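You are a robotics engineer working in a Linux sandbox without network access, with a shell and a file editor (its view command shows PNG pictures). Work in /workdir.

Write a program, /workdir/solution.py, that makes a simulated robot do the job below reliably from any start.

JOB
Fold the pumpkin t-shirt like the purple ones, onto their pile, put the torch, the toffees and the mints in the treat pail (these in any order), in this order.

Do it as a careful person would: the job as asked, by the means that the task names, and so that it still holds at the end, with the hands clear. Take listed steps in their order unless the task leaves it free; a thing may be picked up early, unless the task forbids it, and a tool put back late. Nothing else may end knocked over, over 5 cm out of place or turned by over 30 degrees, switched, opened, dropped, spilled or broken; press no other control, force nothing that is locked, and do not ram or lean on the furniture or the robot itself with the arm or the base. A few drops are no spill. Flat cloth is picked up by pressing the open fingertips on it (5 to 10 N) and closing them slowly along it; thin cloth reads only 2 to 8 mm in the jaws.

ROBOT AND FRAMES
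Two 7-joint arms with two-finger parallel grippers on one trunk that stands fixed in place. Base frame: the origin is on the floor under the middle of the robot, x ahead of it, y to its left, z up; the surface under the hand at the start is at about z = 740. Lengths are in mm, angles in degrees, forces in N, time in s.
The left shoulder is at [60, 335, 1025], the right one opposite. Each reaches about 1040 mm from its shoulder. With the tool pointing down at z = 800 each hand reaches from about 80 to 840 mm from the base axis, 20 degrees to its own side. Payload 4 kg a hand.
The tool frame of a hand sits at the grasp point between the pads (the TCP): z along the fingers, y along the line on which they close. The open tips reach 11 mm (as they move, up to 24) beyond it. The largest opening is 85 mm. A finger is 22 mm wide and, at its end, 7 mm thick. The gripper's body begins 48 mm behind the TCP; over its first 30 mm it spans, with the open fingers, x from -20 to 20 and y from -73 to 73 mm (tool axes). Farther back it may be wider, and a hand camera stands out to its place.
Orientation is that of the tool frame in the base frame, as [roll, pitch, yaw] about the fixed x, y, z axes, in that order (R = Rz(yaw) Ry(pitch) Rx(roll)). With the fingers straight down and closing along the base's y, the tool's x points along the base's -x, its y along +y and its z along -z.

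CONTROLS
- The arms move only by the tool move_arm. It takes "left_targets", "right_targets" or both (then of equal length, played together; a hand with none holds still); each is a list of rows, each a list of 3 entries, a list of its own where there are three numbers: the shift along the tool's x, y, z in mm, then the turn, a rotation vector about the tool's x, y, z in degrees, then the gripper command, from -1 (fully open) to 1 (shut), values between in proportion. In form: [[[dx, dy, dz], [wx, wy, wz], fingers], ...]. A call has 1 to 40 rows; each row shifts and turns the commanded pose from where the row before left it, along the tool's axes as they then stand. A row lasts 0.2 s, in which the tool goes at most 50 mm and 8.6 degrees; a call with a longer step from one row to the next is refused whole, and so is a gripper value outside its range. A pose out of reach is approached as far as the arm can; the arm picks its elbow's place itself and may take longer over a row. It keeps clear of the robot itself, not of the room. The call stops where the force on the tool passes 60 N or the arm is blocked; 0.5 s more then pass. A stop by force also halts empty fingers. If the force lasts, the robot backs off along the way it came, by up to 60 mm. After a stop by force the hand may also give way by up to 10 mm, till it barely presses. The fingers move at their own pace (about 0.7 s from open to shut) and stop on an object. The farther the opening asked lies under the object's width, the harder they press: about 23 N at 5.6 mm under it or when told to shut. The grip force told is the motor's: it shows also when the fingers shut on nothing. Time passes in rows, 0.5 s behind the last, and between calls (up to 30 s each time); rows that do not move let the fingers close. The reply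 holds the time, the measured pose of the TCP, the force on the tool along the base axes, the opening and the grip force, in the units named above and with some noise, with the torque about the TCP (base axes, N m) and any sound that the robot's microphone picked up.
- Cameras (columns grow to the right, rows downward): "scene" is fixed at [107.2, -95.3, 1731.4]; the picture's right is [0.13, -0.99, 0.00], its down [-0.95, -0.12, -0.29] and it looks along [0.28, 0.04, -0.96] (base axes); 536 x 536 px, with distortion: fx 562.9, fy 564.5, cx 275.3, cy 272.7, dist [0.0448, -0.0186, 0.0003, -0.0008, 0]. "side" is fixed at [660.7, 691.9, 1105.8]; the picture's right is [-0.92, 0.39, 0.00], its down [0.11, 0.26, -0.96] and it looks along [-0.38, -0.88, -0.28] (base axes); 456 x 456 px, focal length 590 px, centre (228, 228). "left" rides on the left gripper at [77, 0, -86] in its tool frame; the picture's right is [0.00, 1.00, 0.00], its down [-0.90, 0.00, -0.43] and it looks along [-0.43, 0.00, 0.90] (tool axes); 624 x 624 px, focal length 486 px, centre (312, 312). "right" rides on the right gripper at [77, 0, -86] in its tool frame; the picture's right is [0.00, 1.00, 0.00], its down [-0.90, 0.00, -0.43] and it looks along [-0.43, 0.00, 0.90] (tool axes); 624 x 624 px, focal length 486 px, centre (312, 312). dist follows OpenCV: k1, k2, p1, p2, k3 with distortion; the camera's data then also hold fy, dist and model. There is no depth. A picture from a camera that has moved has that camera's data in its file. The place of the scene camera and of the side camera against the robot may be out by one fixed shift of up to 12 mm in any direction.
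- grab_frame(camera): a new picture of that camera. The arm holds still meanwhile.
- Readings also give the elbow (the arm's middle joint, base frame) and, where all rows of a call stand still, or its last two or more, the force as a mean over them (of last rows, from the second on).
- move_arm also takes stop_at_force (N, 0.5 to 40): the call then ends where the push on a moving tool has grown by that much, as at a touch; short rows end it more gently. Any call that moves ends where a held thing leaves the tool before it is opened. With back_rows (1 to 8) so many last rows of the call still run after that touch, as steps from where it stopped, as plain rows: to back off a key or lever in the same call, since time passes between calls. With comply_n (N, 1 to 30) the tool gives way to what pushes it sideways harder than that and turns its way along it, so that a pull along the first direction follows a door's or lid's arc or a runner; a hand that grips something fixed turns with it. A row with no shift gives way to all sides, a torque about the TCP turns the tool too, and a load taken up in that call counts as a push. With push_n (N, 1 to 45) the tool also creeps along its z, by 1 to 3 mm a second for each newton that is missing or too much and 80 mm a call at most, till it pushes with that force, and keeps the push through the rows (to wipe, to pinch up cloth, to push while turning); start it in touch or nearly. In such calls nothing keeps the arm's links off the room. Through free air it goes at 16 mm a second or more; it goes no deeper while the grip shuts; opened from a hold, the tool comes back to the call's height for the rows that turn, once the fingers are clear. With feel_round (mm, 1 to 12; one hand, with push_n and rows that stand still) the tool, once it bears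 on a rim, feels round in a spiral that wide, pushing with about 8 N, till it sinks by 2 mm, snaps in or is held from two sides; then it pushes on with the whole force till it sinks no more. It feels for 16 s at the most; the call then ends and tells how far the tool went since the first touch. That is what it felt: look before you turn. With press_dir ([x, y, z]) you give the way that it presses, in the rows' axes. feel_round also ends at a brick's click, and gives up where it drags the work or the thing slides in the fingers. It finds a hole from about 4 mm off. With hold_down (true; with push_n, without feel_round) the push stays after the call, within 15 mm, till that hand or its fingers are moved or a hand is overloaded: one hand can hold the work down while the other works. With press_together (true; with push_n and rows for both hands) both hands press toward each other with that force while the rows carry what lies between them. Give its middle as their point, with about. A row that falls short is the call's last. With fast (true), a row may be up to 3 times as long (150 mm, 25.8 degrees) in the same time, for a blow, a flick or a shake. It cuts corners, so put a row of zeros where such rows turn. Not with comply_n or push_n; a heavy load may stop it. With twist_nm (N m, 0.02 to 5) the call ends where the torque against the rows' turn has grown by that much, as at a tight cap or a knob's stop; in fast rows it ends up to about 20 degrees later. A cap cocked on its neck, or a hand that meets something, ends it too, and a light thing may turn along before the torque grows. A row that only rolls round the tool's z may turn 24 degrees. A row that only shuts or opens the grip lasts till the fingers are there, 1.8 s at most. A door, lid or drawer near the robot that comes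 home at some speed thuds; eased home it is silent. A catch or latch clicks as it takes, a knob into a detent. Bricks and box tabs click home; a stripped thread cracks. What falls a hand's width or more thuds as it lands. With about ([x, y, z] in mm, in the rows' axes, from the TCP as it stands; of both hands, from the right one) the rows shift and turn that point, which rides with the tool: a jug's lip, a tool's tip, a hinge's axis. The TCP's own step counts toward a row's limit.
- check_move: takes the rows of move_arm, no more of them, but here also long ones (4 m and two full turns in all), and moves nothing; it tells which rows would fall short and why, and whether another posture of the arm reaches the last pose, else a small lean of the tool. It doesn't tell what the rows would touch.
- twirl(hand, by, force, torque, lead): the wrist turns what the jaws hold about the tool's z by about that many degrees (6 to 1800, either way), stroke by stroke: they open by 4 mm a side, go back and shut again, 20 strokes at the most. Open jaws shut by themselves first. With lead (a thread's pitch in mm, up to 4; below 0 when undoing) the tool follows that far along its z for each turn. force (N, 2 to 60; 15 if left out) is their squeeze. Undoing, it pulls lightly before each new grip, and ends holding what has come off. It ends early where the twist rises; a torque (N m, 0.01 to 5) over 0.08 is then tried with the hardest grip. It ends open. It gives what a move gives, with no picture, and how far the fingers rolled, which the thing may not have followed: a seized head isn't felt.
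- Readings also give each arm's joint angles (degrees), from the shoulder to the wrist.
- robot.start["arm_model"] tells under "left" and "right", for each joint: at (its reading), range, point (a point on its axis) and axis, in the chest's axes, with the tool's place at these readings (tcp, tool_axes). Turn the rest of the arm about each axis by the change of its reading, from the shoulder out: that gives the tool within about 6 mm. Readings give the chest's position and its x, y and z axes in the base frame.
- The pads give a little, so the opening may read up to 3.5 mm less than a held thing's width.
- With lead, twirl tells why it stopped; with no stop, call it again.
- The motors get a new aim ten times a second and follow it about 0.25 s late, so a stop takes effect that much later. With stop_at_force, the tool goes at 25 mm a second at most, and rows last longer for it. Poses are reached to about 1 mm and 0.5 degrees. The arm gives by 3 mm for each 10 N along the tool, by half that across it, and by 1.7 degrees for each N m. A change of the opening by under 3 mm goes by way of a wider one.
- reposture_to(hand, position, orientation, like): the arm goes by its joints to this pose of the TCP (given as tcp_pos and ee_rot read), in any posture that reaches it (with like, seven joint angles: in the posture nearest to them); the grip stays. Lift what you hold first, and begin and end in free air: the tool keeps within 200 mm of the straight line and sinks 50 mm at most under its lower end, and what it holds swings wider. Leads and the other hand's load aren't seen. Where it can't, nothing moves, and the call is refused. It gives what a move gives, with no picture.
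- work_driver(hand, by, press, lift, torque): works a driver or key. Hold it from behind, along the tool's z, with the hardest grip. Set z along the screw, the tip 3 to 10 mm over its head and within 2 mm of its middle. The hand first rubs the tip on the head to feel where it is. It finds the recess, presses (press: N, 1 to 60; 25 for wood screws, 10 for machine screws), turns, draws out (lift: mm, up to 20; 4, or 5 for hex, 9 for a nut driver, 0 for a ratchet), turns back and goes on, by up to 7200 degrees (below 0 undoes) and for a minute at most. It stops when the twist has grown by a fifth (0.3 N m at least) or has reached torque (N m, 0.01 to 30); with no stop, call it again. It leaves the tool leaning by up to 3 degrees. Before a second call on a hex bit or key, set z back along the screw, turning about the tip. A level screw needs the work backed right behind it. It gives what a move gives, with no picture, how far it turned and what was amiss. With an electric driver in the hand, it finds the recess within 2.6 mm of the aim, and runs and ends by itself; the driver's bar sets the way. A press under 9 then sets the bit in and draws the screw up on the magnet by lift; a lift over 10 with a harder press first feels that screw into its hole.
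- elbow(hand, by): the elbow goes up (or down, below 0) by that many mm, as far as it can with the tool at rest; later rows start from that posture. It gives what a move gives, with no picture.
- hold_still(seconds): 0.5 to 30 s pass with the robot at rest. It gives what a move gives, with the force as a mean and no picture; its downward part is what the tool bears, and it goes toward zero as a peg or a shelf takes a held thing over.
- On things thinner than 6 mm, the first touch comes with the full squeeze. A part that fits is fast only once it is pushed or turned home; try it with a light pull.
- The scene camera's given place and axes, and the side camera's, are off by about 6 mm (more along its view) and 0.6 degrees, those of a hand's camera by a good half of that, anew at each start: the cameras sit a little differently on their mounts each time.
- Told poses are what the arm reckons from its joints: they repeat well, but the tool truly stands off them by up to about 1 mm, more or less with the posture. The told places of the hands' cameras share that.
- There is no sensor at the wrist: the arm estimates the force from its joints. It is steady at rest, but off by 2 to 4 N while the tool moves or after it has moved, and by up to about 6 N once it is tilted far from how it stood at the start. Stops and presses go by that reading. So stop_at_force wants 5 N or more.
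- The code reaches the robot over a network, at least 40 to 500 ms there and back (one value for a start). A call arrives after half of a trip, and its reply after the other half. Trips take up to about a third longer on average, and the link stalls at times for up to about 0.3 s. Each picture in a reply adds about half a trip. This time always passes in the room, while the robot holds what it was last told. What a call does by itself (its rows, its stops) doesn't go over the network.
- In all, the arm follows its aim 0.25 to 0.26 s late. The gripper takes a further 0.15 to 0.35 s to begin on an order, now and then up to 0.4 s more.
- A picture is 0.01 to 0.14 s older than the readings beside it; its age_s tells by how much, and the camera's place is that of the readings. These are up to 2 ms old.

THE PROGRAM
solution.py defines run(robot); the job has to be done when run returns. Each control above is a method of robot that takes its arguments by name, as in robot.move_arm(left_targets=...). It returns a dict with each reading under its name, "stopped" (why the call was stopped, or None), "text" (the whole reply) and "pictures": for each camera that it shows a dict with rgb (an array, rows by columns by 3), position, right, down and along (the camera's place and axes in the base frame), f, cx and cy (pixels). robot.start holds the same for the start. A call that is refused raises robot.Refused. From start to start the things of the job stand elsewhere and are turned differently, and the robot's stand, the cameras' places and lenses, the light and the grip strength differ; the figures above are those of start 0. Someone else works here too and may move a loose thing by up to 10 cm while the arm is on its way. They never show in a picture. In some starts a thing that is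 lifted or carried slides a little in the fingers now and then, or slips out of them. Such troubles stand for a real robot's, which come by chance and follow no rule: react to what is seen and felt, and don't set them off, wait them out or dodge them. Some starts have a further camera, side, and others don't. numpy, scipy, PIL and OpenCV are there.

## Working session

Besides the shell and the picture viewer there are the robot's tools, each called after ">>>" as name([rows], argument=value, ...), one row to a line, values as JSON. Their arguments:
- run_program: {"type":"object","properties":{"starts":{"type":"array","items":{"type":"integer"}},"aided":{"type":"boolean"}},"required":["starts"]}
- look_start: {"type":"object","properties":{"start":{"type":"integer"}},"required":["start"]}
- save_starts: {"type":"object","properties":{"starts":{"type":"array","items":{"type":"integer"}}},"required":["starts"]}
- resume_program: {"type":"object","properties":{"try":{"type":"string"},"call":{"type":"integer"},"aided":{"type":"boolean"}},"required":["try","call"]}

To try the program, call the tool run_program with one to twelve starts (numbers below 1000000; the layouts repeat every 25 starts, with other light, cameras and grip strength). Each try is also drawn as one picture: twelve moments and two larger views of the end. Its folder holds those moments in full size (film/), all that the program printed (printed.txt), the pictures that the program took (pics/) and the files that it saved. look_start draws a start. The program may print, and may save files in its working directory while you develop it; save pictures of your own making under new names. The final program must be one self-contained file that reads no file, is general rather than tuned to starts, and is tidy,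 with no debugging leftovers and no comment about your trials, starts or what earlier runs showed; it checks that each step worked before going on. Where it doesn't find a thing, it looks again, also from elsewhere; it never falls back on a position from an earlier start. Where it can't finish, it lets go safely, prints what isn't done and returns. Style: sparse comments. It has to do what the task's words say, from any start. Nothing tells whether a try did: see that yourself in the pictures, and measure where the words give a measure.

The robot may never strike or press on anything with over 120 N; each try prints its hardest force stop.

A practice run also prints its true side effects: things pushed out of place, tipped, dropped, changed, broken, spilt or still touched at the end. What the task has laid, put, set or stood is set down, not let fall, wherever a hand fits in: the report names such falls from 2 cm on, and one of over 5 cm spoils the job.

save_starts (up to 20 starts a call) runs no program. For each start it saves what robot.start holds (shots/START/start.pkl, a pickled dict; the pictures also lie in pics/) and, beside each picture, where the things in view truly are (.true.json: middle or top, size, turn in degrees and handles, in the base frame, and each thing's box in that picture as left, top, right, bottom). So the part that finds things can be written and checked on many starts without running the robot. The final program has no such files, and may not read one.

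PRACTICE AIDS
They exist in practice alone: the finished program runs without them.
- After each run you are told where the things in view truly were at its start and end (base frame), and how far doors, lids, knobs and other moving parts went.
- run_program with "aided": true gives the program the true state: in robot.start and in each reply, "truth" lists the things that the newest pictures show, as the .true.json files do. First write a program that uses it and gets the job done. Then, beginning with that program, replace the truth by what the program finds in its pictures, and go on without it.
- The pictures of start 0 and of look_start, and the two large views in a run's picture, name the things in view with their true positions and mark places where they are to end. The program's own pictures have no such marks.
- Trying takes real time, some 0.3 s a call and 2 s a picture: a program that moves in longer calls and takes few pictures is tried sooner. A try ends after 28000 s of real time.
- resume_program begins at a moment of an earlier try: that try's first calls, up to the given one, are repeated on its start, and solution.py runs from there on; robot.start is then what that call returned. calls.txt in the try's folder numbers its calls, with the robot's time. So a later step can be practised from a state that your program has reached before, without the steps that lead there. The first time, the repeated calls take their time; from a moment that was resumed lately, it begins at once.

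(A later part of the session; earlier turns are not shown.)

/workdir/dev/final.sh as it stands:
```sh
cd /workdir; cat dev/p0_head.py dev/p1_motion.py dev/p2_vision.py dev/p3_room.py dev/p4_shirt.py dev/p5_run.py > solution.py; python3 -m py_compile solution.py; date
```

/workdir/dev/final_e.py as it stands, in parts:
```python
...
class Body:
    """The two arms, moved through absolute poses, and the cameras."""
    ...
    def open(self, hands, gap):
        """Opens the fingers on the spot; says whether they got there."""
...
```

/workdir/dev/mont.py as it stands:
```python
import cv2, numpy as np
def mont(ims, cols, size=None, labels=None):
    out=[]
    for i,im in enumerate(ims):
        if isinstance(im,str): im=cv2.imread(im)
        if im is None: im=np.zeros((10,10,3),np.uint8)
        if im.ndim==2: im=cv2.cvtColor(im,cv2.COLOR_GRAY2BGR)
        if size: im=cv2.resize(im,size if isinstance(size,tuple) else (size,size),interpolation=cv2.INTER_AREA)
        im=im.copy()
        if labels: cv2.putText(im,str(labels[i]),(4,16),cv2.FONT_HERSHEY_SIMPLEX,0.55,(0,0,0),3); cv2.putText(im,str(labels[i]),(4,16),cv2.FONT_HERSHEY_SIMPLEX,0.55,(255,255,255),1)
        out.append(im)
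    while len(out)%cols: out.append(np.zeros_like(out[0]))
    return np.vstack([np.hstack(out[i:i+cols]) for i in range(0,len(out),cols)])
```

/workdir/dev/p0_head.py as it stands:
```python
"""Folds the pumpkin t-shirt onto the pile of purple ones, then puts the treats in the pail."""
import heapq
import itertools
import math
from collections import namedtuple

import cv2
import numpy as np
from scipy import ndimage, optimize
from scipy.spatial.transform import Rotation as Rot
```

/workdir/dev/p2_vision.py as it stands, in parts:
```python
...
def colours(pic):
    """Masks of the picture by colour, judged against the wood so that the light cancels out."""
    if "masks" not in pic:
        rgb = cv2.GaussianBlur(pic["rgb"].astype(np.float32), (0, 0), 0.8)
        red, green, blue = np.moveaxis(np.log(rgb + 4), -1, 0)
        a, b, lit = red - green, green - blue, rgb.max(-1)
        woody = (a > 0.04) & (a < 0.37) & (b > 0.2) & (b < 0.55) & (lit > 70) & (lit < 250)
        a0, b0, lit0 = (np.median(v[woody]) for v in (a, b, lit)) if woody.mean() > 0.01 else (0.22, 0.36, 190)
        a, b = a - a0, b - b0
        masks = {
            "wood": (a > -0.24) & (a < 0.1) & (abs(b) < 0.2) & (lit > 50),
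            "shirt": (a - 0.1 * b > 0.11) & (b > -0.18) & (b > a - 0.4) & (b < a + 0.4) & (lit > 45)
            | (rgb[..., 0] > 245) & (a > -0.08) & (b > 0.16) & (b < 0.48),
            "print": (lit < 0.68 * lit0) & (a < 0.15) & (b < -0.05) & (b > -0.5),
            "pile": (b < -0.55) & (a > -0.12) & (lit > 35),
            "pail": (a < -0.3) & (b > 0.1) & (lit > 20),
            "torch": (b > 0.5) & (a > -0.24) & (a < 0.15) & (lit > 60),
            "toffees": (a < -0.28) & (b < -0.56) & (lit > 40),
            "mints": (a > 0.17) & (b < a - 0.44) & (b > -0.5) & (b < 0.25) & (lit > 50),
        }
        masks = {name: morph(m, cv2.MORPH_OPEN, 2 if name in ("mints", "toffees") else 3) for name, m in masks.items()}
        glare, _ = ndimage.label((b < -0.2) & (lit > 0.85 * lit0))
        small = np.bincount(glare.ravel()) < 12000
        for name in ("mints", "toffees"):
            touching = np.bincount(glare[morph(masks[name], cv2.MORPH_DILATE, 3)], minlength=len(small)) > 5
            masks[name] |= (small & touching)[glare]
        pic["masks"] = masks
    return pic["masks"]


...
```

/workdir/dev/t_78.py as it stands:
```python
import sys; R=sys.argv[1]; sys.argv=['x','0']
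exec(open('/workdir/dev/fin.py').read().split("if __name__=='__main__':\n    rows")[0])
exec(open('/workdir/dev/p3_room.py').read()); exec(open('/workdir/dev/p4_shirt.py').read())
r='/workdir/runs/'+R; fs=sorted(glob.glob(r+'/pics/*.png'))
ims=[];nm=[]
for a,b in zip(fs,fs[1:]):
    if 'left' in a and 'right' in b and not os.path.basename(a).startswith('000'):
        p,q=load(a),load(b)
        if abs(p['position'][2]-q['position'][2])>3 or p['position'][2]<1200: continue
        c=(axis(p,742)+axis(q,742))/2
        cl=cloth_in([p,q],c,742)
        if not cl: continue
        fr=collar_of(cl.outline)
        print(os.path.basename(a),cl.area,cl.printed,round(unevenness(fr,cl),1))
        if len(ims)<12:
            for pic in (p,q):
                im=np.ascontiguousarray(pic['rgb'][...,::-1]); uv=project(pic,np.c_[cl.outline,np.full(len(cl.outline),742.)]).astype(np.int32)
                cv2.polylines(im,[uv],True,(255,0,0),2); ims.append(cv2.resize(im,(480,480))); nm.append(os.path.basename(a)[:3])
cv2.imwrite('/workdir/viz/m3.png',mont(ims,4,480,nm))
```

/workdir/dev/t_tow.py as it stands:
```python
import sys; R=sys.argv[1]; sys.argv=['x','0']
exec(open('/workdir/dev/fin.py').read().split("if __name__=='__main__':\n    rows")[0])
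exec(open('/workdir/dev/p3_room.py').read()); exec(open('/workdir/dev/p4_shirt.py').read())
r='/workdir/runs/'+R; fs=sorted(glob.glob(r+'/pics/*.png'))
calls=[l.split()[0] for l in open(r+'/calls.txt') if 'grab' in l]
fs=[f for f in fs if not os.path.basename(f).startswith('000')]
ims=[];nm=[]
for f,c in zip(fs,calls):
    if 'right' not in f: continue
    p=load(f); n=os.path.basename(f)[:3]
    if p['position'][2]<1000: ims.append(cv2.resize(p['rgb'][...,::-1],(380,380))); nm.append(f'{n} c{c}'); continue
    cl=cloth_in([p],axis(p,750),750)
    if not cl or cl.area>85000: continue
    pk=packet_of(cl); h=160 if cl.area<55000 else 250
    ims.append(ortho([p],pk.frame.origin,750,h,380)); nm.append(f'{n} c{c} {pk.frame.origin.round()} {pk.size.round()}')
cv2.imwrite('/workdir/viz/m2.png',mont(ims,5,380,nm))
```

View /workdir/viz/m3.png

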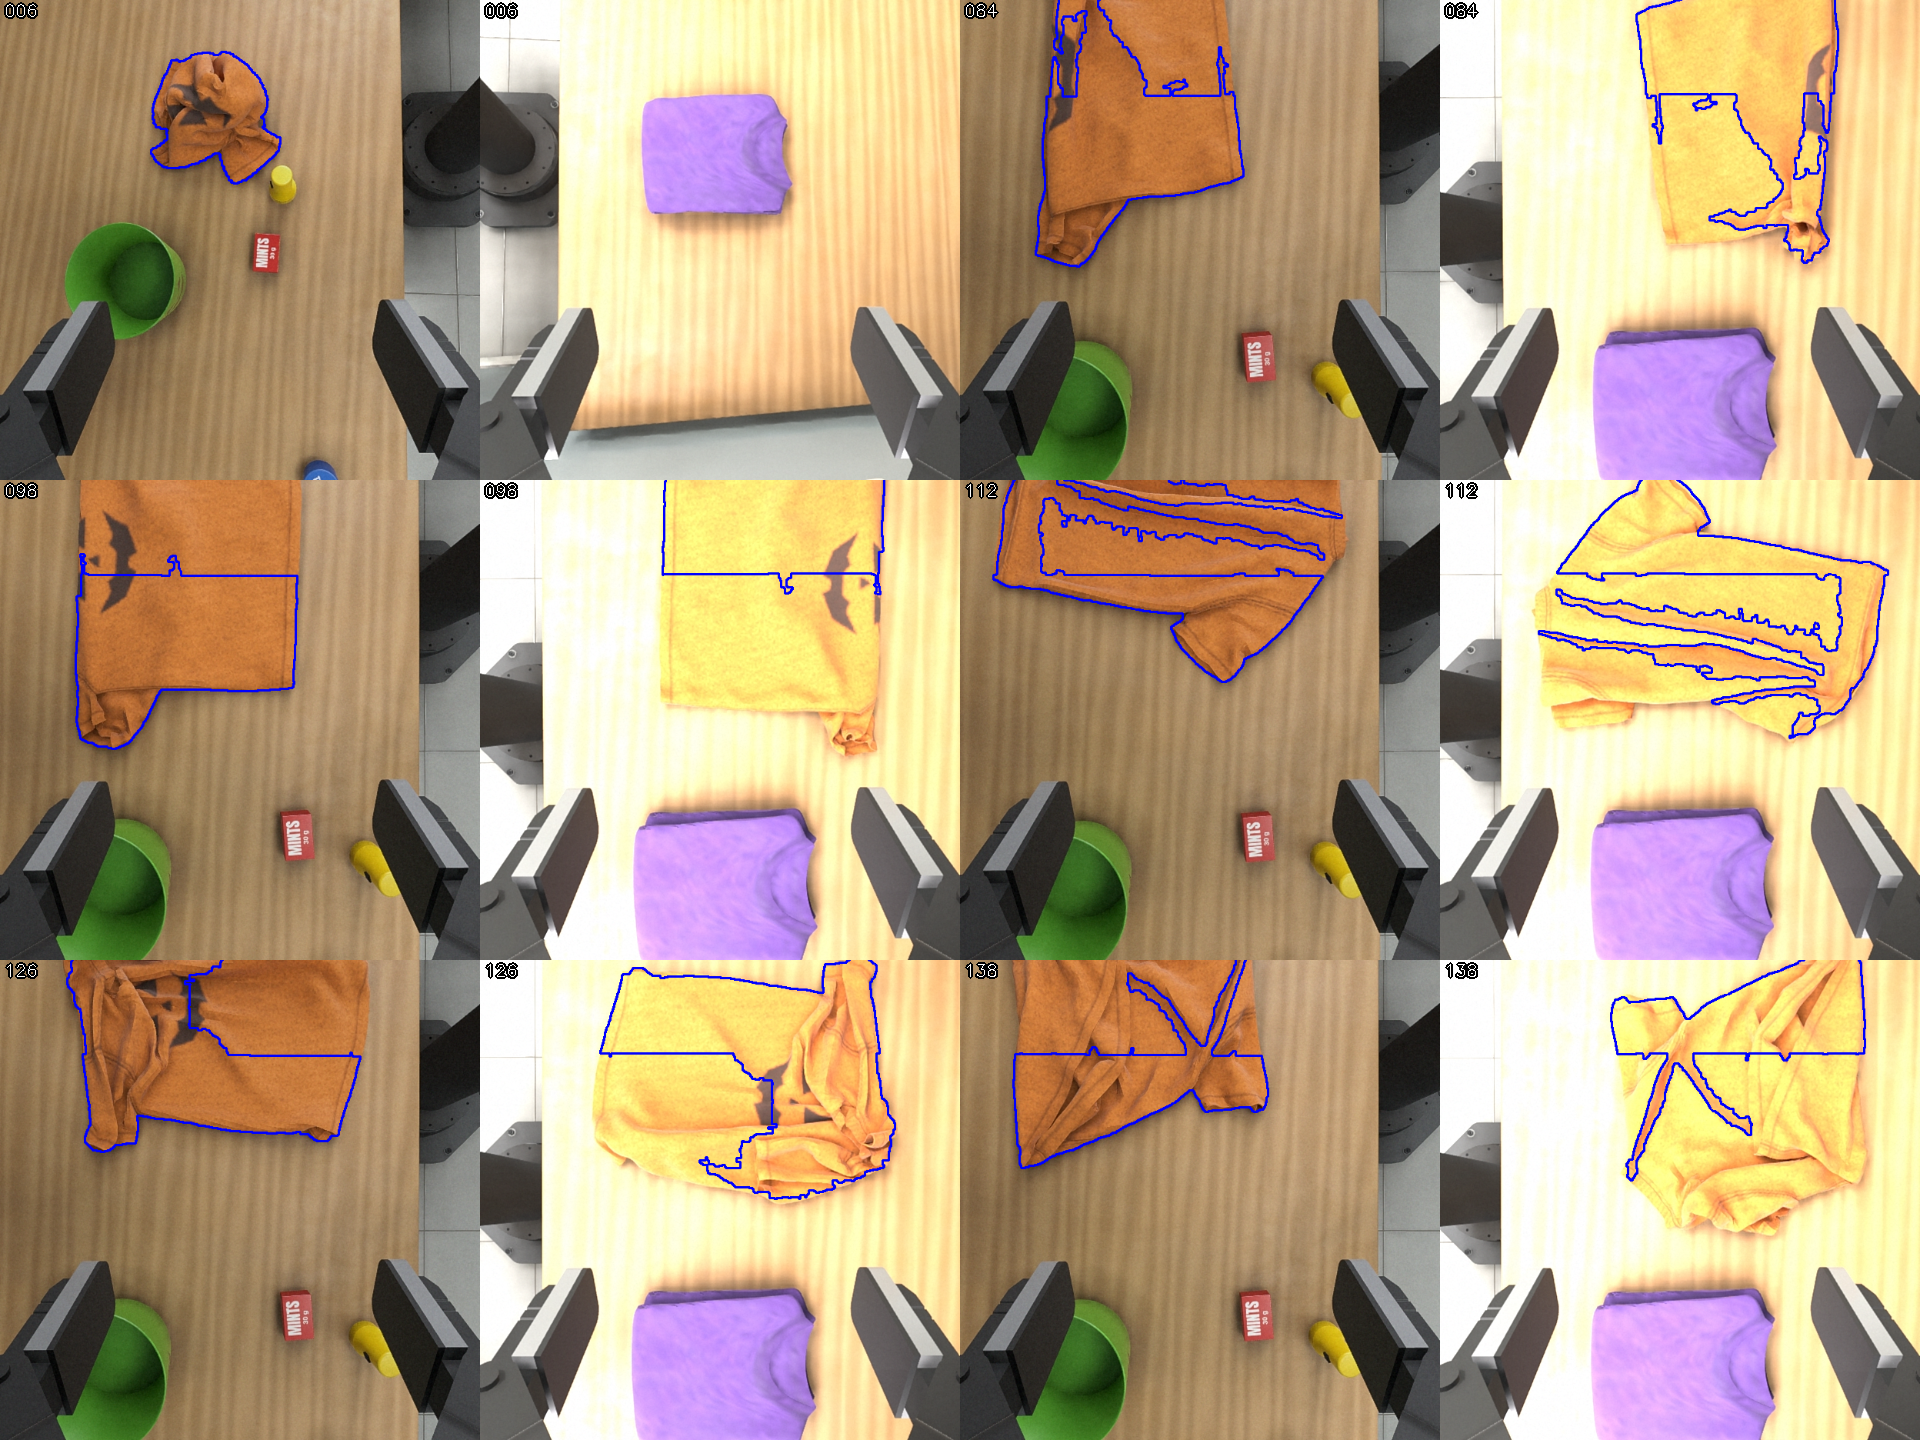

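View /workdir/viz/m4.png

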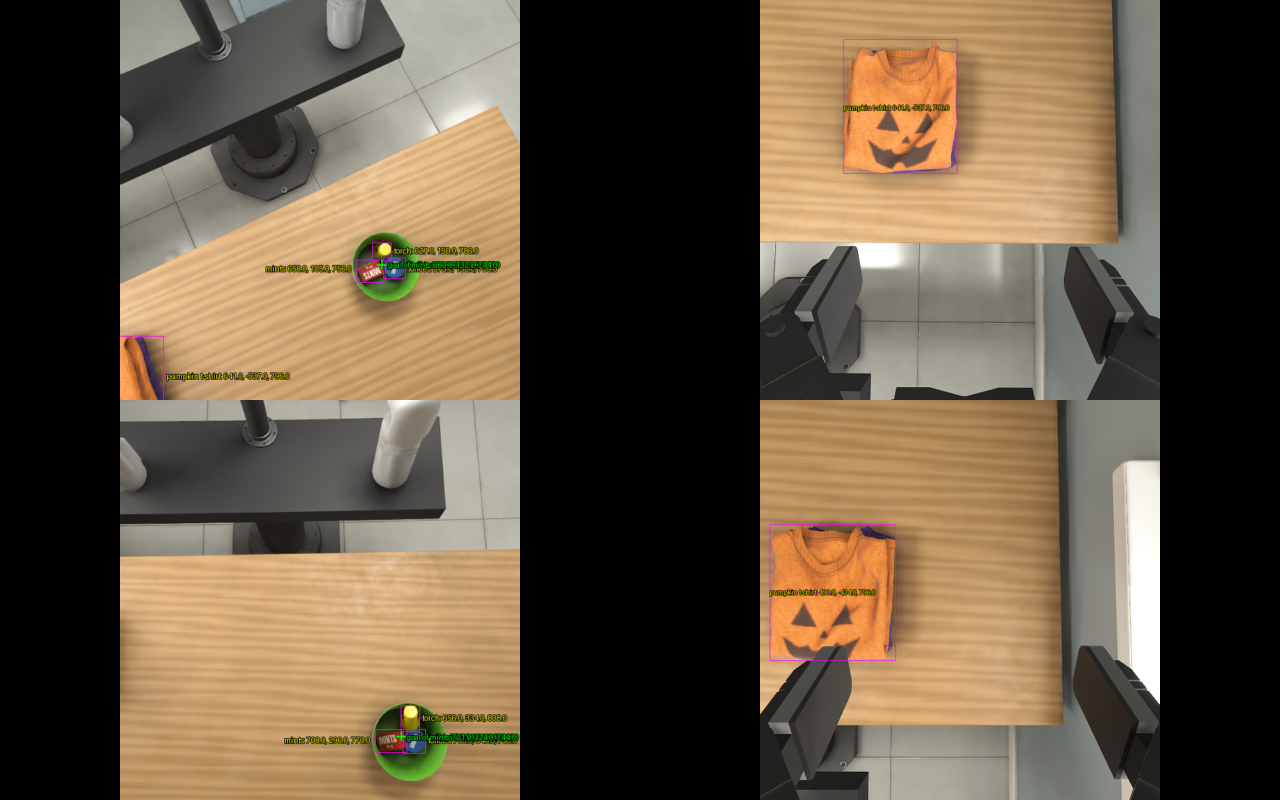

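```bash
cd /workdir; for k in runs/046_start*; do echo $k $(stat -c %y $k/pics/000_left.png | cut -c12-19) $(ls -t $k/pics/*.png | head -1 | xargs stat -c %y | cut -c12-19) $(stat -c %y $k/film.png | cut -c12-19); done; nproc; cat > dev/t_ex.py <<'E'
import glob,cv2,numpy as np,os
from multiprocessing import Pool
def st(f):
    rgb=cv2.imread(f)[::3,::3,::-1].astype(np.float32)
    red,green,blue=np.moveaxis(np.log(rgb+4),-1,0); a,b,lit=red-green,green-blue,rgb.max(-1)
    woody=(a>0.04)&(a<0.37)&(b>0.2)&(b<0.55)&(lit>70)&(lit<250)
    return f,(rgb[...,0]>=250).mean(),(rgb[...,1]>=235).mean(),woody.mean(),[round(float(np.median(v[woody])),2) if woody.any() else 0 for v in (a,b,lit)]
fs=[f for r in ('031','033','040','045','046') for f in glob.glob(f'runs/{r}_start*/pics/*t.png')]+glob.glob('shots/*/pics/*t.png')
with Pool(4) as p: R=p.map(st,fs,50)
by={}
for r in R: by.setdefault((r[0].split('/')[1],r[0][-8:-4]),[]).append(r)
print(len(fs),len(by))
for k,v in sorted(by.items(),key=lambda kv:-np.median([r[1] for r in kv[1]]))[:14]:
    print(k,len(v),'red',np.round(np.percentile([r[1] for r in v],[0,50,100]),2),'green',np.round(np.percentile([r[2] for r in v],[0,50,100]),2),'woody',np.round(np.percentile([r[3] for r in v],[0,50,100]),3),v[len(v)//2][4])
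im=cv2.GaussianBlur(cv2.imread('runs/046_start2278/pics/'+sorted(f for f in os.listdir('runs/046_start2278/pics') if f.endswith('right.png') and f>='112')[0]),(0,0),0.8)[...,::-1]
for y in range(20,420,30): print(y,[tuple(int(c) for c in im[y,x]) for x in (110,200,300,400,500,600)])
E
time python3 dev/t_ex.py
```

```text
runs/046_start2250 00:00:00 00:00:00 00:00:00
runs/046_start2253 00:00:00 00:00:00 00:00:00
runs/046_start2254 00:00:00 00:00:00 00:00:00
runs/046_start2256 00:00:00 00:00:00 00:00:00
runs/046_start2258 00:00:00 00:00:00 00:00:00
runs/046_start2262 00:00:00 00:00:00 00:00:00
runs/046_start2268 00:00:00 00:00:00 00:00:00
runs/046_start2269 00:00:00 00:00:00 00:00:00
runs/046_start2270 00:00:00 00:00:00 00:00:00
runs/046_start2272 00:00:00 00:00:00 00:00:00
runs/046_start2274 00:00:00 00:00:00 00:00:00
runs/046_start2278 00:00:00 00:00:00 00:00:00
2
3093 170
('046_start2278', 'ight') 20 red [0.31 0.69 0.83] green [0.28 0.41 0.62] woody [0.018 0.028 0.266] [0.24, 0.31, 230.0]
('031_start2164', 'ight') 20 red [0.15 0.43 0.75] green [0.   0.06 0.27] woody [0.064 0.245 0.575] [0.22, 0.37, 235.0]
('033_start2192', 'left') 35 red [0.   0.22 0.51] green [0.   0.03 0.14] woody [0.151 0.381 0.801] [0.23, 0.39, 228.0]
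('046_start2254', 'ight') 16 red [0.06 0.22 0.55] green [0.   0.01 0.11] woody [0.175 0.37  0.65 ] [0.21, 0.36, 236.0]
('21', 'left') 1 red [0.17 0.17 0.17] green [0.05 0.05 0.05] woody [0.567 0.567 0.567] [0.26, 0.39, 210.0]
('031_start2152', 'left') 21 red [0.   0.12 0.35] green [0.   0.   0.07] woody [0.176 0.481 0.759] [0.23, 0.35, 205.0]
('1', 'ight') 1 red [0.11 0.11 0.11] green [0. 0. 0.] woody [0.679 0.679 0.679] [0.27, 0.38, 206.0]
('045_start2227', 'ight') 17 red [0.  0.1 0.4] green [0.   0.   0.01] woody [0.288 0.5   0.643] [0.23, 0.34, 209.0]
('046_start2274', 'ight') 16 red [0.01 0.1  0.51] green [0.   0.   0.02] woody [0.289 0.593 0.762] [0.22, 0.35, 217.0]
('031_start2171', 'ight') 17 red [0.   0.09 0.56] green [0.   0.   0.01] woody [0.227 0.479 0.786] [0.29, 0.36, 232.0]
('7', 'left') 1 red [0.08 0.08 0.08] green [0.01 0.01 0.01] woody [0.667 0.667 0.667] [0.25, 0.37, 206.0]
('12', 'ight') 1 red [0.08 0.08 0.08] green [0. 0. 0.] woody [0.632 0.632 0.632] [0.24, 0.39, 210.0]
('033_start2184', 'ight') 15 red [0.   0.08 0.48] green [0.   0.   0.01] woody [0.263 0.564 0.747] [0.26, 0.35, 226.0]
('14', 'ight') 1 red [0.07 0.07 0.07] green [0.01 0.01 0.01] woody [0.614 0.614 0.614] [0.24, 0.35, 210.0]
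20 [(254, 254, 235), (255, 255, 220), (255, 227, 121), (255, 255, 190), (255, 240, 169), (255, 203, 137)]
50 [(255, 255, 255), (255, 255, 194), (255, 246, 131), (255, 255, 193), (255, 248, 175), (255, 208, 142)]
80 [(255, 254, 235), (251, 210, 110), (254, 240, 123), (255, 230, 127), (254, 239, 169), (254, 217, 150)]
110 [(255, 255, 227), (255, 246, 127), (254, 203, 108), (254, 210, 107), (254, 215, 111), (255, 236, 165)]
140 [(255, 254, 225), (254, 250, 131), (254, 226, 115), (254, 224, 115), (253, 225, 114), (254, 242, 171)]
170 [(255, 255, 229), (254, 201, 114), (254, 208, 105), (255, 225, 113), (253, 220, 113), (255, 253, 179)]
200 [(255, 255, 224), (255, 254, 145), (253, 234, 119), (254, 175, 90), (254, 226, 113), (255, 254, 177)]
230 [(253, 254, 205), (255, 222, 113), (253, 184, 96), (255, 160, 79), (254, 186, 102), (254, 254, 180)]
260 [(254, 254, 209), (255, 195, 114), (254, 236, 119), (254, 228, 114), (255, 203, 110), (255, 253, 180)]
290 [(255, 254, 220), (254, 159, 79), (228, 193, 139), (254, 226, 115), (255, 200, 108), (254, 244, 171)]
320 [(255, 255, 235), (253, 225, 160), (254, 253, 190), (254, 209, 149), (220, 168, 120), (255, 239, 164)]
350 [(255, 254, 246), (254, 254, 221), (255, 255, 204), (254, 246, 175), (253, 240, 170), (255, 236, 163)]
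380 [(255, 255, 250), (255, 255, 230), (255, 255, 203), (255, 234, 164), (254, 245, 171), (254, 228, 154)]
410 [(243, 240, 234), (255, 255, 234), (255, 214, 159), (229, 175, 125), (109, 102, 99), (254, 225, 152)]
real	0m28.951s
user	0m51.819s
sys	0m4.536s
```

```bash
cd /workdir; cp dev/p2_vision.py dev/p2_vision_e.py; python3 - <<'E'
p='dev/p2_vision.py'; s=open(p).read()
s=s.replace('''        a, b = a - a0, b - b0
''','''        a, b = a - a0, b - b0
        # Where the red is clipped, orange turns yellow.
        washed_out = (rgb[..., :2] >= 235).all(-1).mean() > 0.2
''').replace("(rgb[..., 0] > 245) & (a > -0.08) & (b > 0.16)","(rgb[..., 0] > 245) & ((a > -0.08) | washed_out) & (b > 0.16)")
open(p,'w').write(s)
E
diff dev/p2_vision_e.py dev/p2_vision.py; head -3 dev/cl.py; python3 dev/t_78.py 046_start2278 | head -7
python3 - <<'E'
import glob,os,time
ts=sorted(os.path.getmtime(f) for f in glob.glob('/tmp/bash_jobs.*/*/rc'))
print([(time.strftime('%H:%M',time.gmtime(a)),round((b-a)/60)) for a,b in zip(ts,ts[1:]) if b-a>300][-22:])
import collections
print(sorted(collections.Counter(os.path.basename(r)[:3] for r in glob.glob('/workdir/runs/*')).items())[-20:])
E
```

```text
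71a72,73
>         # Where the red is clipped, orange turns yellow.
>         washed_out = (rgb[..., :2] >= 235).all(-1).mean() > 0.2
75c77
<             | (rgb[..., 0] > 245) & (a > -0.08) & (b > 0.16) & (b < 0.48),
---
>             | (rgb[..., 0] > 245) & ((a > -0.08) | washed_out) & (b > 0.16) & (b < 0.48),
"""montage of the shirt looks: cl.py RUN size starts [columns]"""
import sys,os,glob,pickle; sys.path.insert(0,'/workdir/dev')
exec(''.join(open(f'/workdir/dev/{n}.py').read() for n in ('p0_head','p1_motion','p2_vision')))
006_left.png 32209 2204 609.3
084_left.png 79341 572 173.7
098_left.png 98413 1198 200.1
112_left.png 100805 0 222.8
126_left.png 93885 1569 263.0
138_left.png 89049 0 131.5
151_left.png 104899 1881 303.2
[]
[('027', 12), ('028', 12), ('029', 12), ('030', 12), ('031', 12), ('032', 1), ('033', 12), ('034', 1), ('035', 1), ('036', 1), ('037', 1), ('038', 1), ('039', 1), ('040', 12), ('041', 1), ('042', 1), ('043', 1), ('044', 1), ('045', 12), ('046', 12)]
```

View /workdir/viz/m3.png

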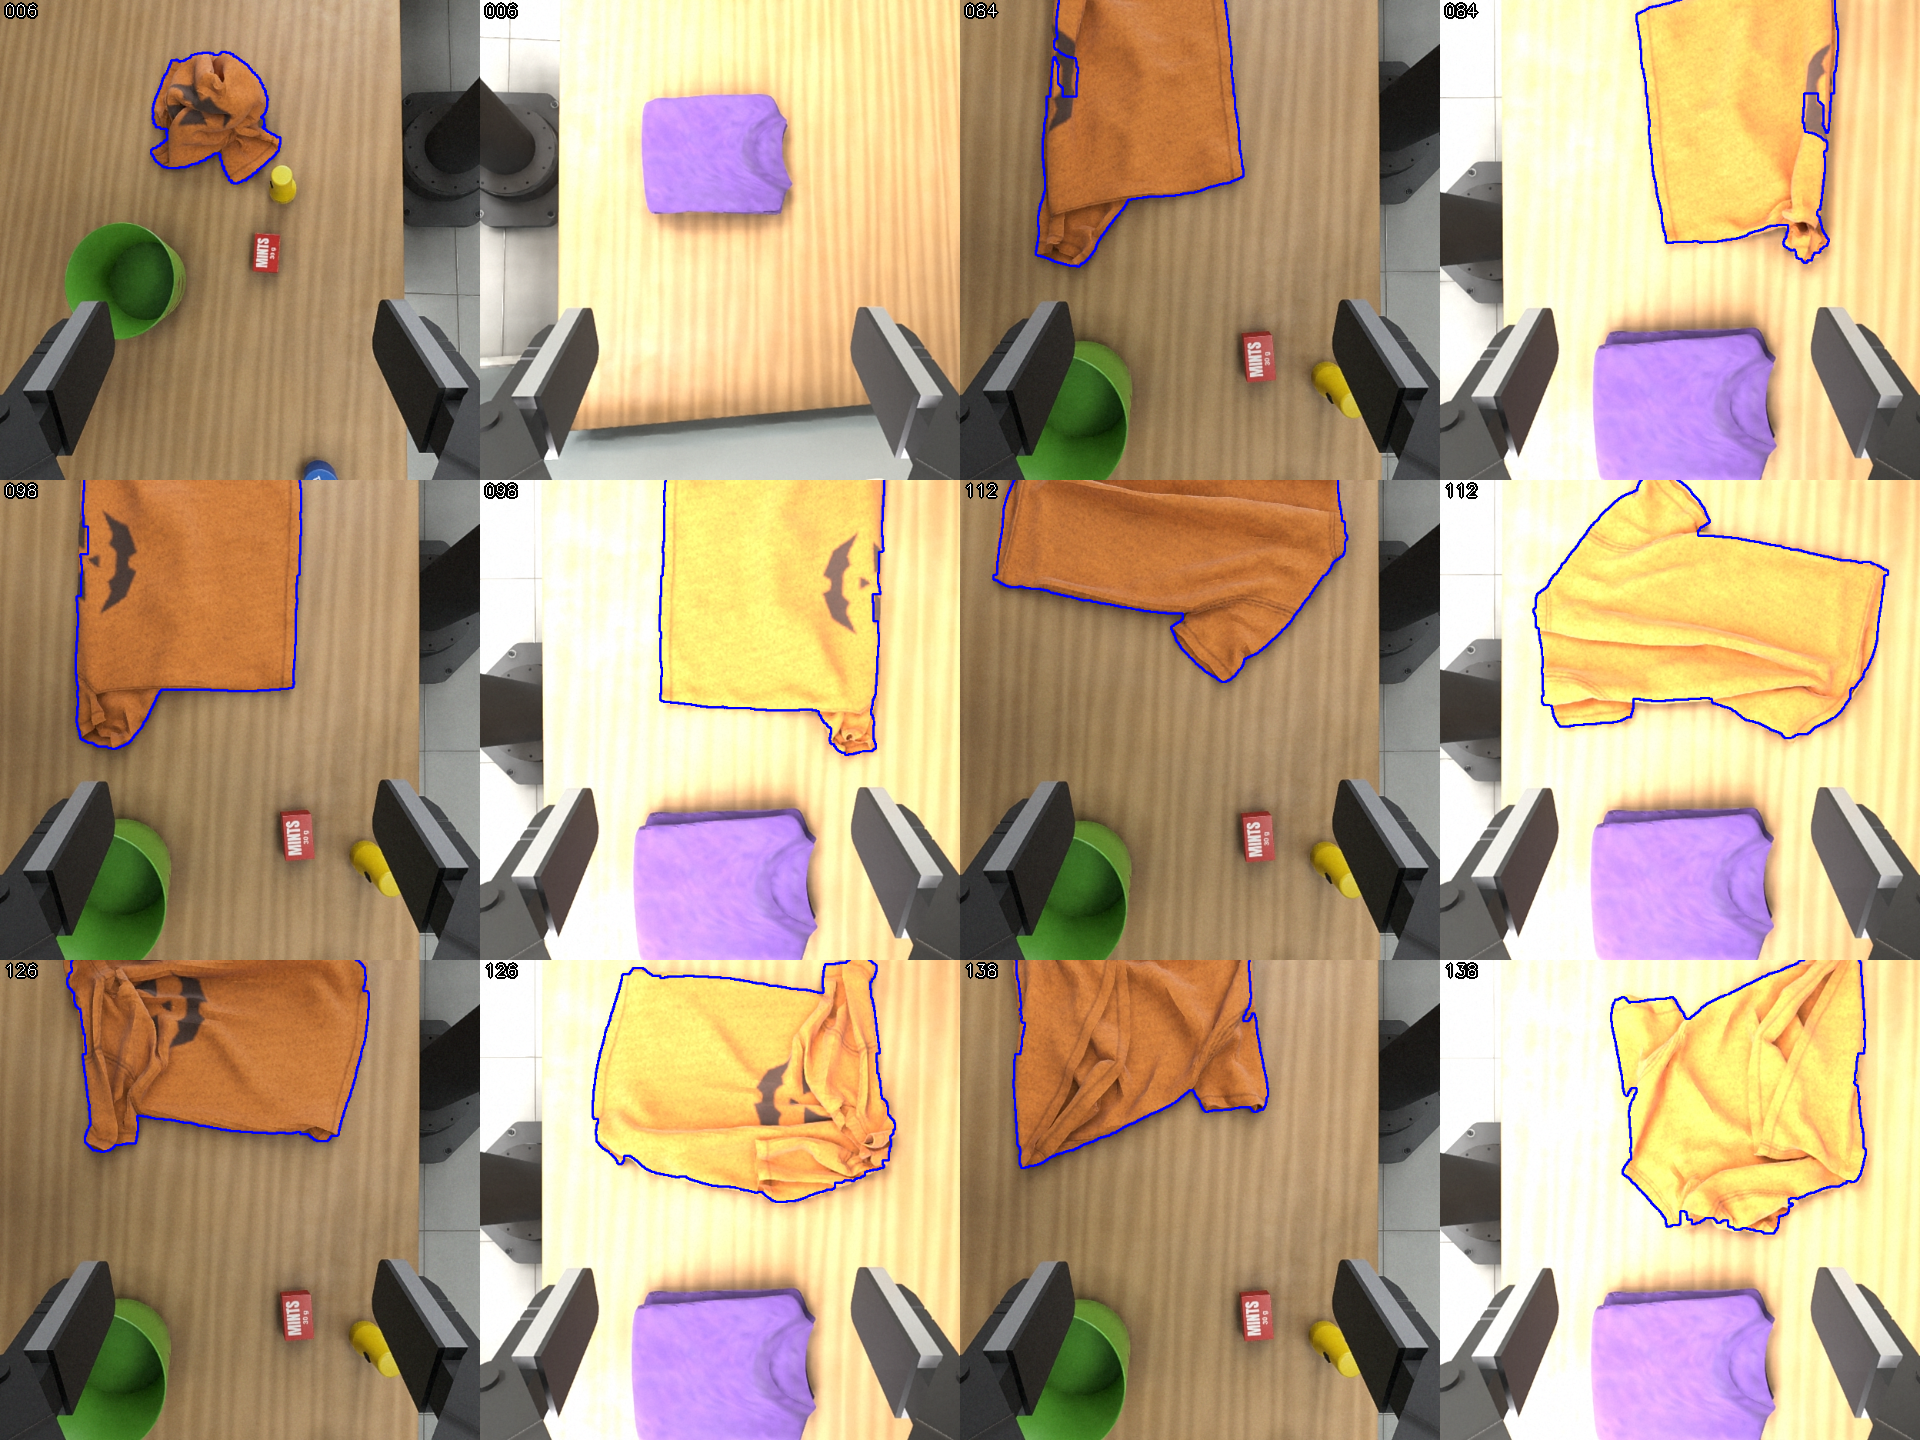

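```bash
cd /workdir; sh dev/final.sh; cp solution.py dev/final_f.py; cat >> solution.py <<'E'


class TimeUp(Exception):
    pass


whole_job = run


def run(robot):
    if "truth" not in robot.start:
        return whole_job(robot)
    import time
    began, picture, move = time.time(), Body.picture, Body.move

    def guarded(inner):
        def call(self, *a, **k):
            if time.time() - began > 35 * 60 or self.state["clock"] > 420:
                raise TimeUp
            return inner(self, *a, **k)
        return call
    Body.picture, Body.move = guarded(picture), guarded(move)
    try:
        whole_job(robot)
    except TimeUp:
        print("practice time limit", round(time.time() - began))
E
python3 -m py_compile solution.py; grep -n "self.state\b" dev/p1_motion.py | head -5; grep -n "    def " dev/p1_motion.py | sed -n 1,40p | tr '\n' ' '
cat > dev/t_inert.py <<'E'
import glob,cv2,numpy as np,collections
E,F={},{}
exec(open('/workdir/dev/final_e.py').read(),E); exec(open('/workdir/dev/final_f.py').read(),F)
fs=[f for r in ('046','045','040','033','031') for f in sorted(glob.glob(f'/workdir/runs/{r}_start*/pics/*.png'))]+glob.glob('/workdir/shots/*/pics/*.png')
n=collections.Counter()
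for f in fs:
    rgb=cv2.imread(f)[...,::-1].copy(); run=f.split('/')[3]; n[run[:3] if 'start' in run else 'shots']+=1
    if (cv2.GaussianBlur(rgb.astype(np.float32),(0,0),0.8)[...,:2]>=235).all(-1).mean()>0.2:
        a,b=E['colours']({'rgb':rgb})['shirt'],F['colours']({'rgb':rgb})['shirt']
        print(f[9:],a.sum(),(a!=b).sum(),flush=True)
print(n)
E
nohup nice python3 dev/t_inert.py > dev/inert.txt 2>&1 &
```

```text
150:        self.state = robot.start
154:            yaw = azimuth(hand, self.state[hand + "_tcp_pos"]) - SIDE[hand] * self.state[hand + "_joint angles"][6]
158:        return self.state[hand + "_finger_gap"]
161:        rot = Rot.from_euler("xyz", self.state[hand + "_ee_rot"], degrees=True)
166:        return pose(vec(self.state[hand + "_tcp_pos"]) + TIP * axis, yaw, lean, like.gap)
43:    def axes(self): 46:    def local(self, points): 49:    def world(self, *point): 71:    def rot(self): 75:    def axis(self): 79:    def tcp(self): 82:    def but(self, **changes): 85:    def moved(self, *shift): 88:    def opened(self, gap): 92:    def toward(self, other, t): 95:    def distance(self, other): 148:    def __init__(self, robot): 157:    def gap(self, hand): 160:    def measured(self, hand, like): 168:    def paths(self, legs, step): 184:    def rows(self, hand, path): 193:    def move(self, *legs, step=46.0, **options): 212:    def settle(self, hand, p): 223:    def keep_elbow_out(self, hand): 229:    def travel(self, goals): 244:    def rise(self, hands, z): 249:    def open(self, hands, gap): 258:    def picture(self, camera): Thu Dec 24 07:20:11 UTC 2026
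```

>>> run_program(starts=[2278], aided=true)

```text
start 2278: the program ran to its end; ended at 420 s after 167 calls; force stops 0; side effects: none; picture: runs/047_start2278/film.png
truly, at the start (base frame, mm): pumpkin t-shirt middle [605.0, 165.0, 775.0], its own corners (two of the hem, then the upper outer ends) [[561.0, 153.0, 743.0], [602.0, 152.0, 741.0], [661.0, 100.0, 741.0], [571.0, 264.0, 741.0]], the middle of its top edge [656.0, 187.0, 746.0], 21% lying open; torch middle [495.0, 284.0, 782.0], turned 105.0 degrees; treat pail top [700.0, 426.0, 744.0], turned -107.0 degrees; toffees middle [436.0, 688.0, 755.0], turned 118.0 degrees; mints middle [516.0, 381.0, 752.0], turned -92.0 degrees; treat pail middle [700.0, 426.0, 790.0], turned -107.0 degrees
truly, at the end (base frame, mm): pumpkin t-shirt middle [538.0, 160.0, 755.0], its own corners (two of the hem, then the upper outer ends) [[622.0, 163.0, 744.0], [610.0, 152.0, 753.0], [512.0, 102.0, 751.0], [549.0, 216.0, 752.0]], the middle of its top edge [653.0, 140.0, 742.0], 24% lying open; torch middle [435.0, 473.0, 782.0], turned 101.0 degrees; treat pail top [702.0, 532.0, 744.0], turned -109.0 degrees; toffees middle [436.0, 688.0, 755.0], turned 118.0 degrees; mints middle [540.0, 486.0, 752.0], turned -87.0 degrees; folded t-shirt middle [555.0, -234.0, 771.0], turned -89.0 degrees; folded t-shirt middle [565.0, -230.0, 750.0], turned -91.0 degrees
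practice time limit 1567
```

```bash
cd /workdir; cp dev/final_e.py solution.py; cat dev/inert.txt | awk '{print}' | tail -45; python3 dev/t_78.py 047_start2278; python3 dev/t_tow.py 047_start2278; tail -22 runs/047_start2278/calls.txt | cut -c1-110
```

```text
runs/046_start2272/pics/011_scene.png 9252 0
runs/046_start2278/pics/000_right.png 14763 2565
runs/046_start2278/pics/007_right.png 0 0
runs/046_start2278/pics/011_right.png 1663 0
runs/046_start2278/pics/070_right.png 21164 8110
runs/046_start2278/pics/085_right.png 29836 40354
runs/046_start2278/pics/099_right.png 11236 72324
runs/046_start2278/pics/113_right.png 36219 65348
runs/046_start2278/pics/127_right.png 42657 49567
runs/046_start2278/pics/139_right.png 26354 62410
runs/046_start2278/pics/152_right.png 31753 57277
runs/046_start2278/pics/163_right.png 54325 28707
runs/046_start2278/pics/176_right.png 35936 13760
runs/046_start2278/pics/188_right.png 43003 9098
runs/046_start2278/pics/199_right.png 76946 17715
runs/046_start2278/pics/212_right.png 35524 36498
runs/046_start2278/pics/224_right.png 48501 28956
runs/046_start2278/pics/238_right.png 53590 11212
runs/046_start2278/pics/250_right.png 34628 18518
runs/046_start2278/pics/262_right.png 29288 26985
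runs/046_start2278/pics/273_right.png 57249 15130
runs/031_start2164/pics/138_right.png 122051 56
Counter({'033': 667, '045': 653, '040': 643, '046': 642, '031': 618, 'shots': 100})
006_left.png 32198 2217 611.0
085_left.png 114754 2280 305.2
098_left.png 138752 0 19.1
112_left.png 101418 0 99.9
124_left.png 132836 0 35.1
137_left.png 101644 0 96.7
149_left.png 142926 0 6.1
162_left.png 101179 0 190.5
175_left.png 67118 0 345.5
185_left.png 35968 2628 734.6
188_left.png 35523 2638 742.1
146 372.3 s move_arm
147 375.4 s move_arm
148 375.8 s grab_frame
149 376.5 s grab_frame
150 379.4 s move_arm
151 379.8 s grab_frame
152 380.4 s grab_frame
153 384.5 s move_arm
154 387.8 s move_arm
155 388.2 s grab_frame
156 389.6 s move_arm
157 390.0 s grab_frame
158 396.5 s reposture_to
159 397.6 s move_arm
160 398.0 s grab_frame
161 400.8 s move_arm
162 410.4 s move_arm
163 413.4 s move_arm
164 415.2 s move_arm
165 416.7 s move_arm
166 418.9 s move_arm
167 420.2 s move_arm
```

View /workdir/runs/047_start2278/film.png

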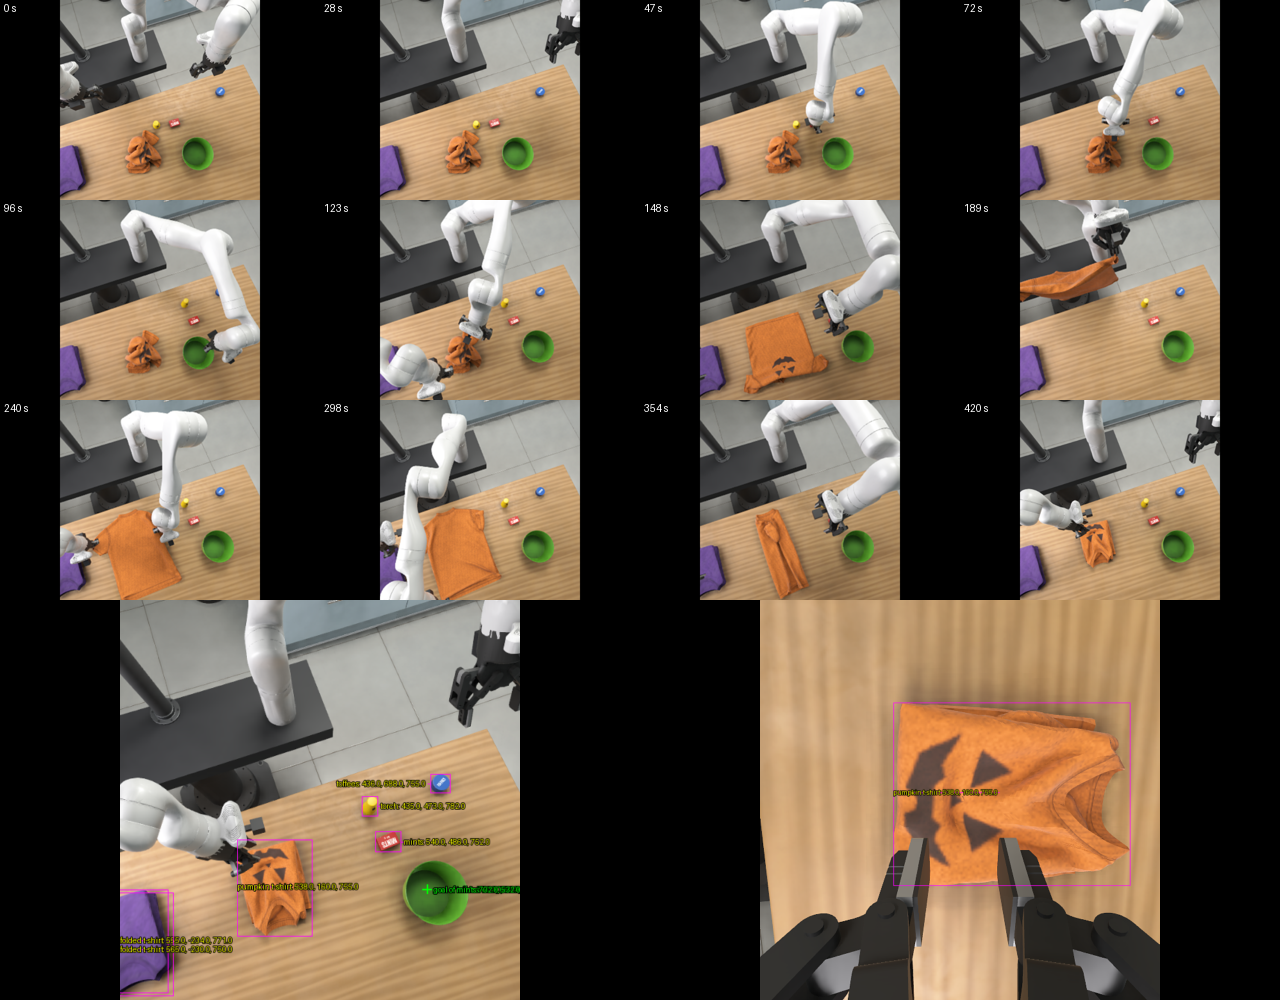

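View /workdir/viz/m2.png

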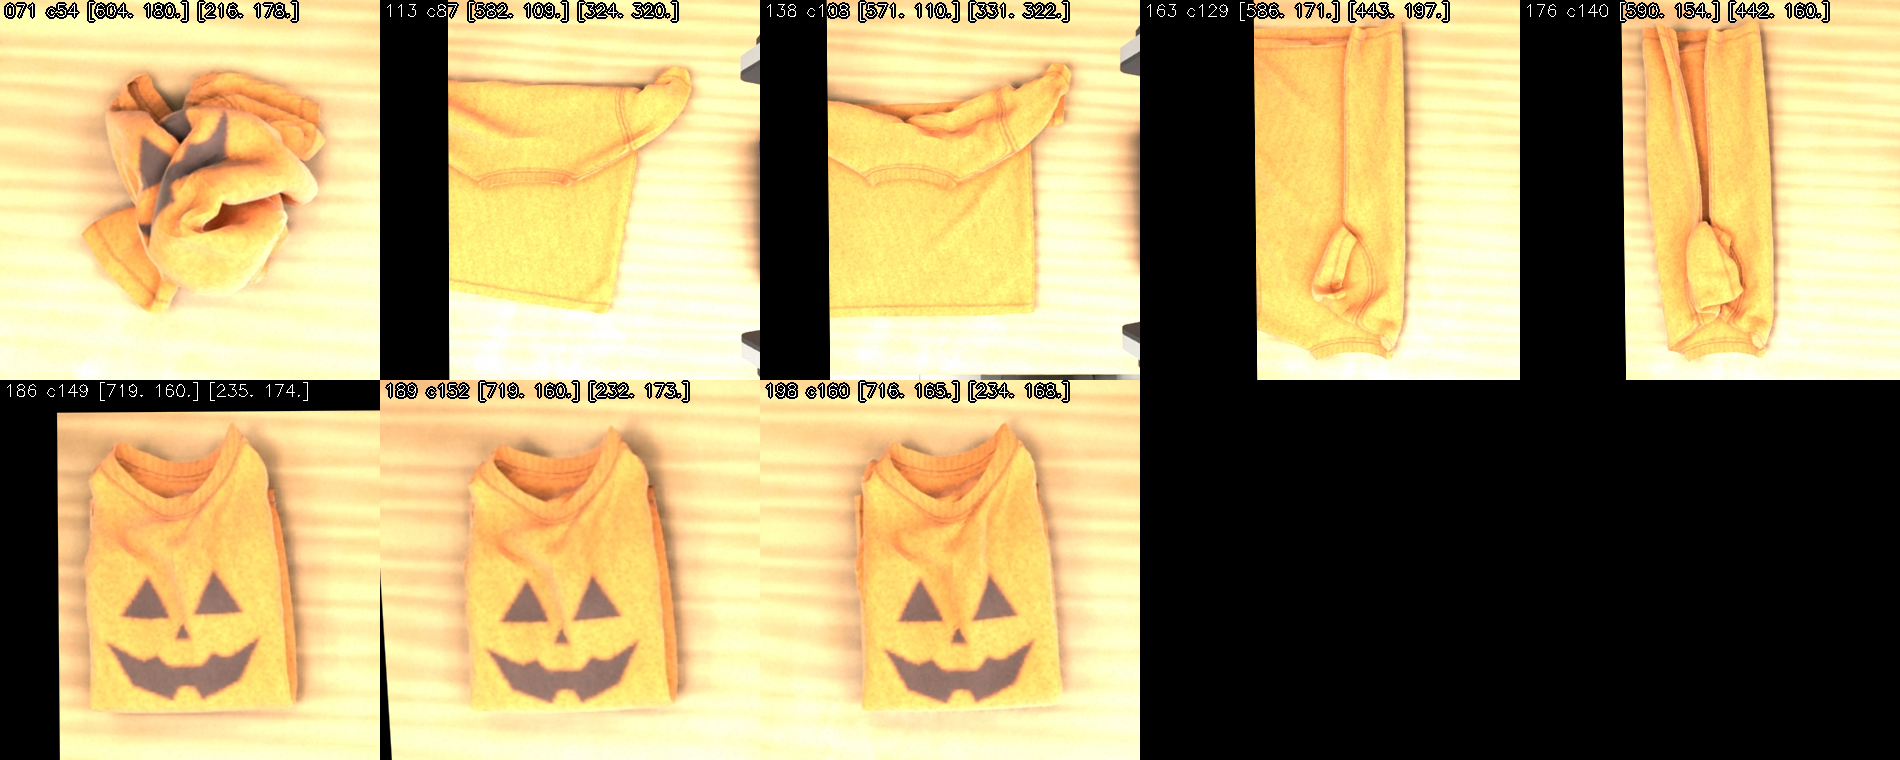

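```bash
cd /workdir; cp dev/final_f.py solution.py; python3 -m py_compile solution.py && diff dev/final_e.py solution.py; grep -c "truth\|TimeUp" solution.py; grep -v 2278 dev/inert.txt
```

```text
349a350,351
>         # Where the red is clipped, orange turns yellow.
>         washed_out = (rgb[..., :2] >= 235).all(-1).mean() > 0.2
353c355
<             | (rgb[..., 0] > 245) & (a > -0.08) & (b > 0.16) & (b < 0.48),
---
>             | (rgb[..., 0] > 245) & ((a > -0.08) | washed_out) & (b > 0.16) & (b < 0.48),
0
runs/046_start2272/pics/011_scene.png 9252 0
runs/031_start2164/pics/138_right.png 122051 56
Counter({'033': 667, '045': 653, '040': 643, '046': 642, '031': 618, 'shots': 100})
```

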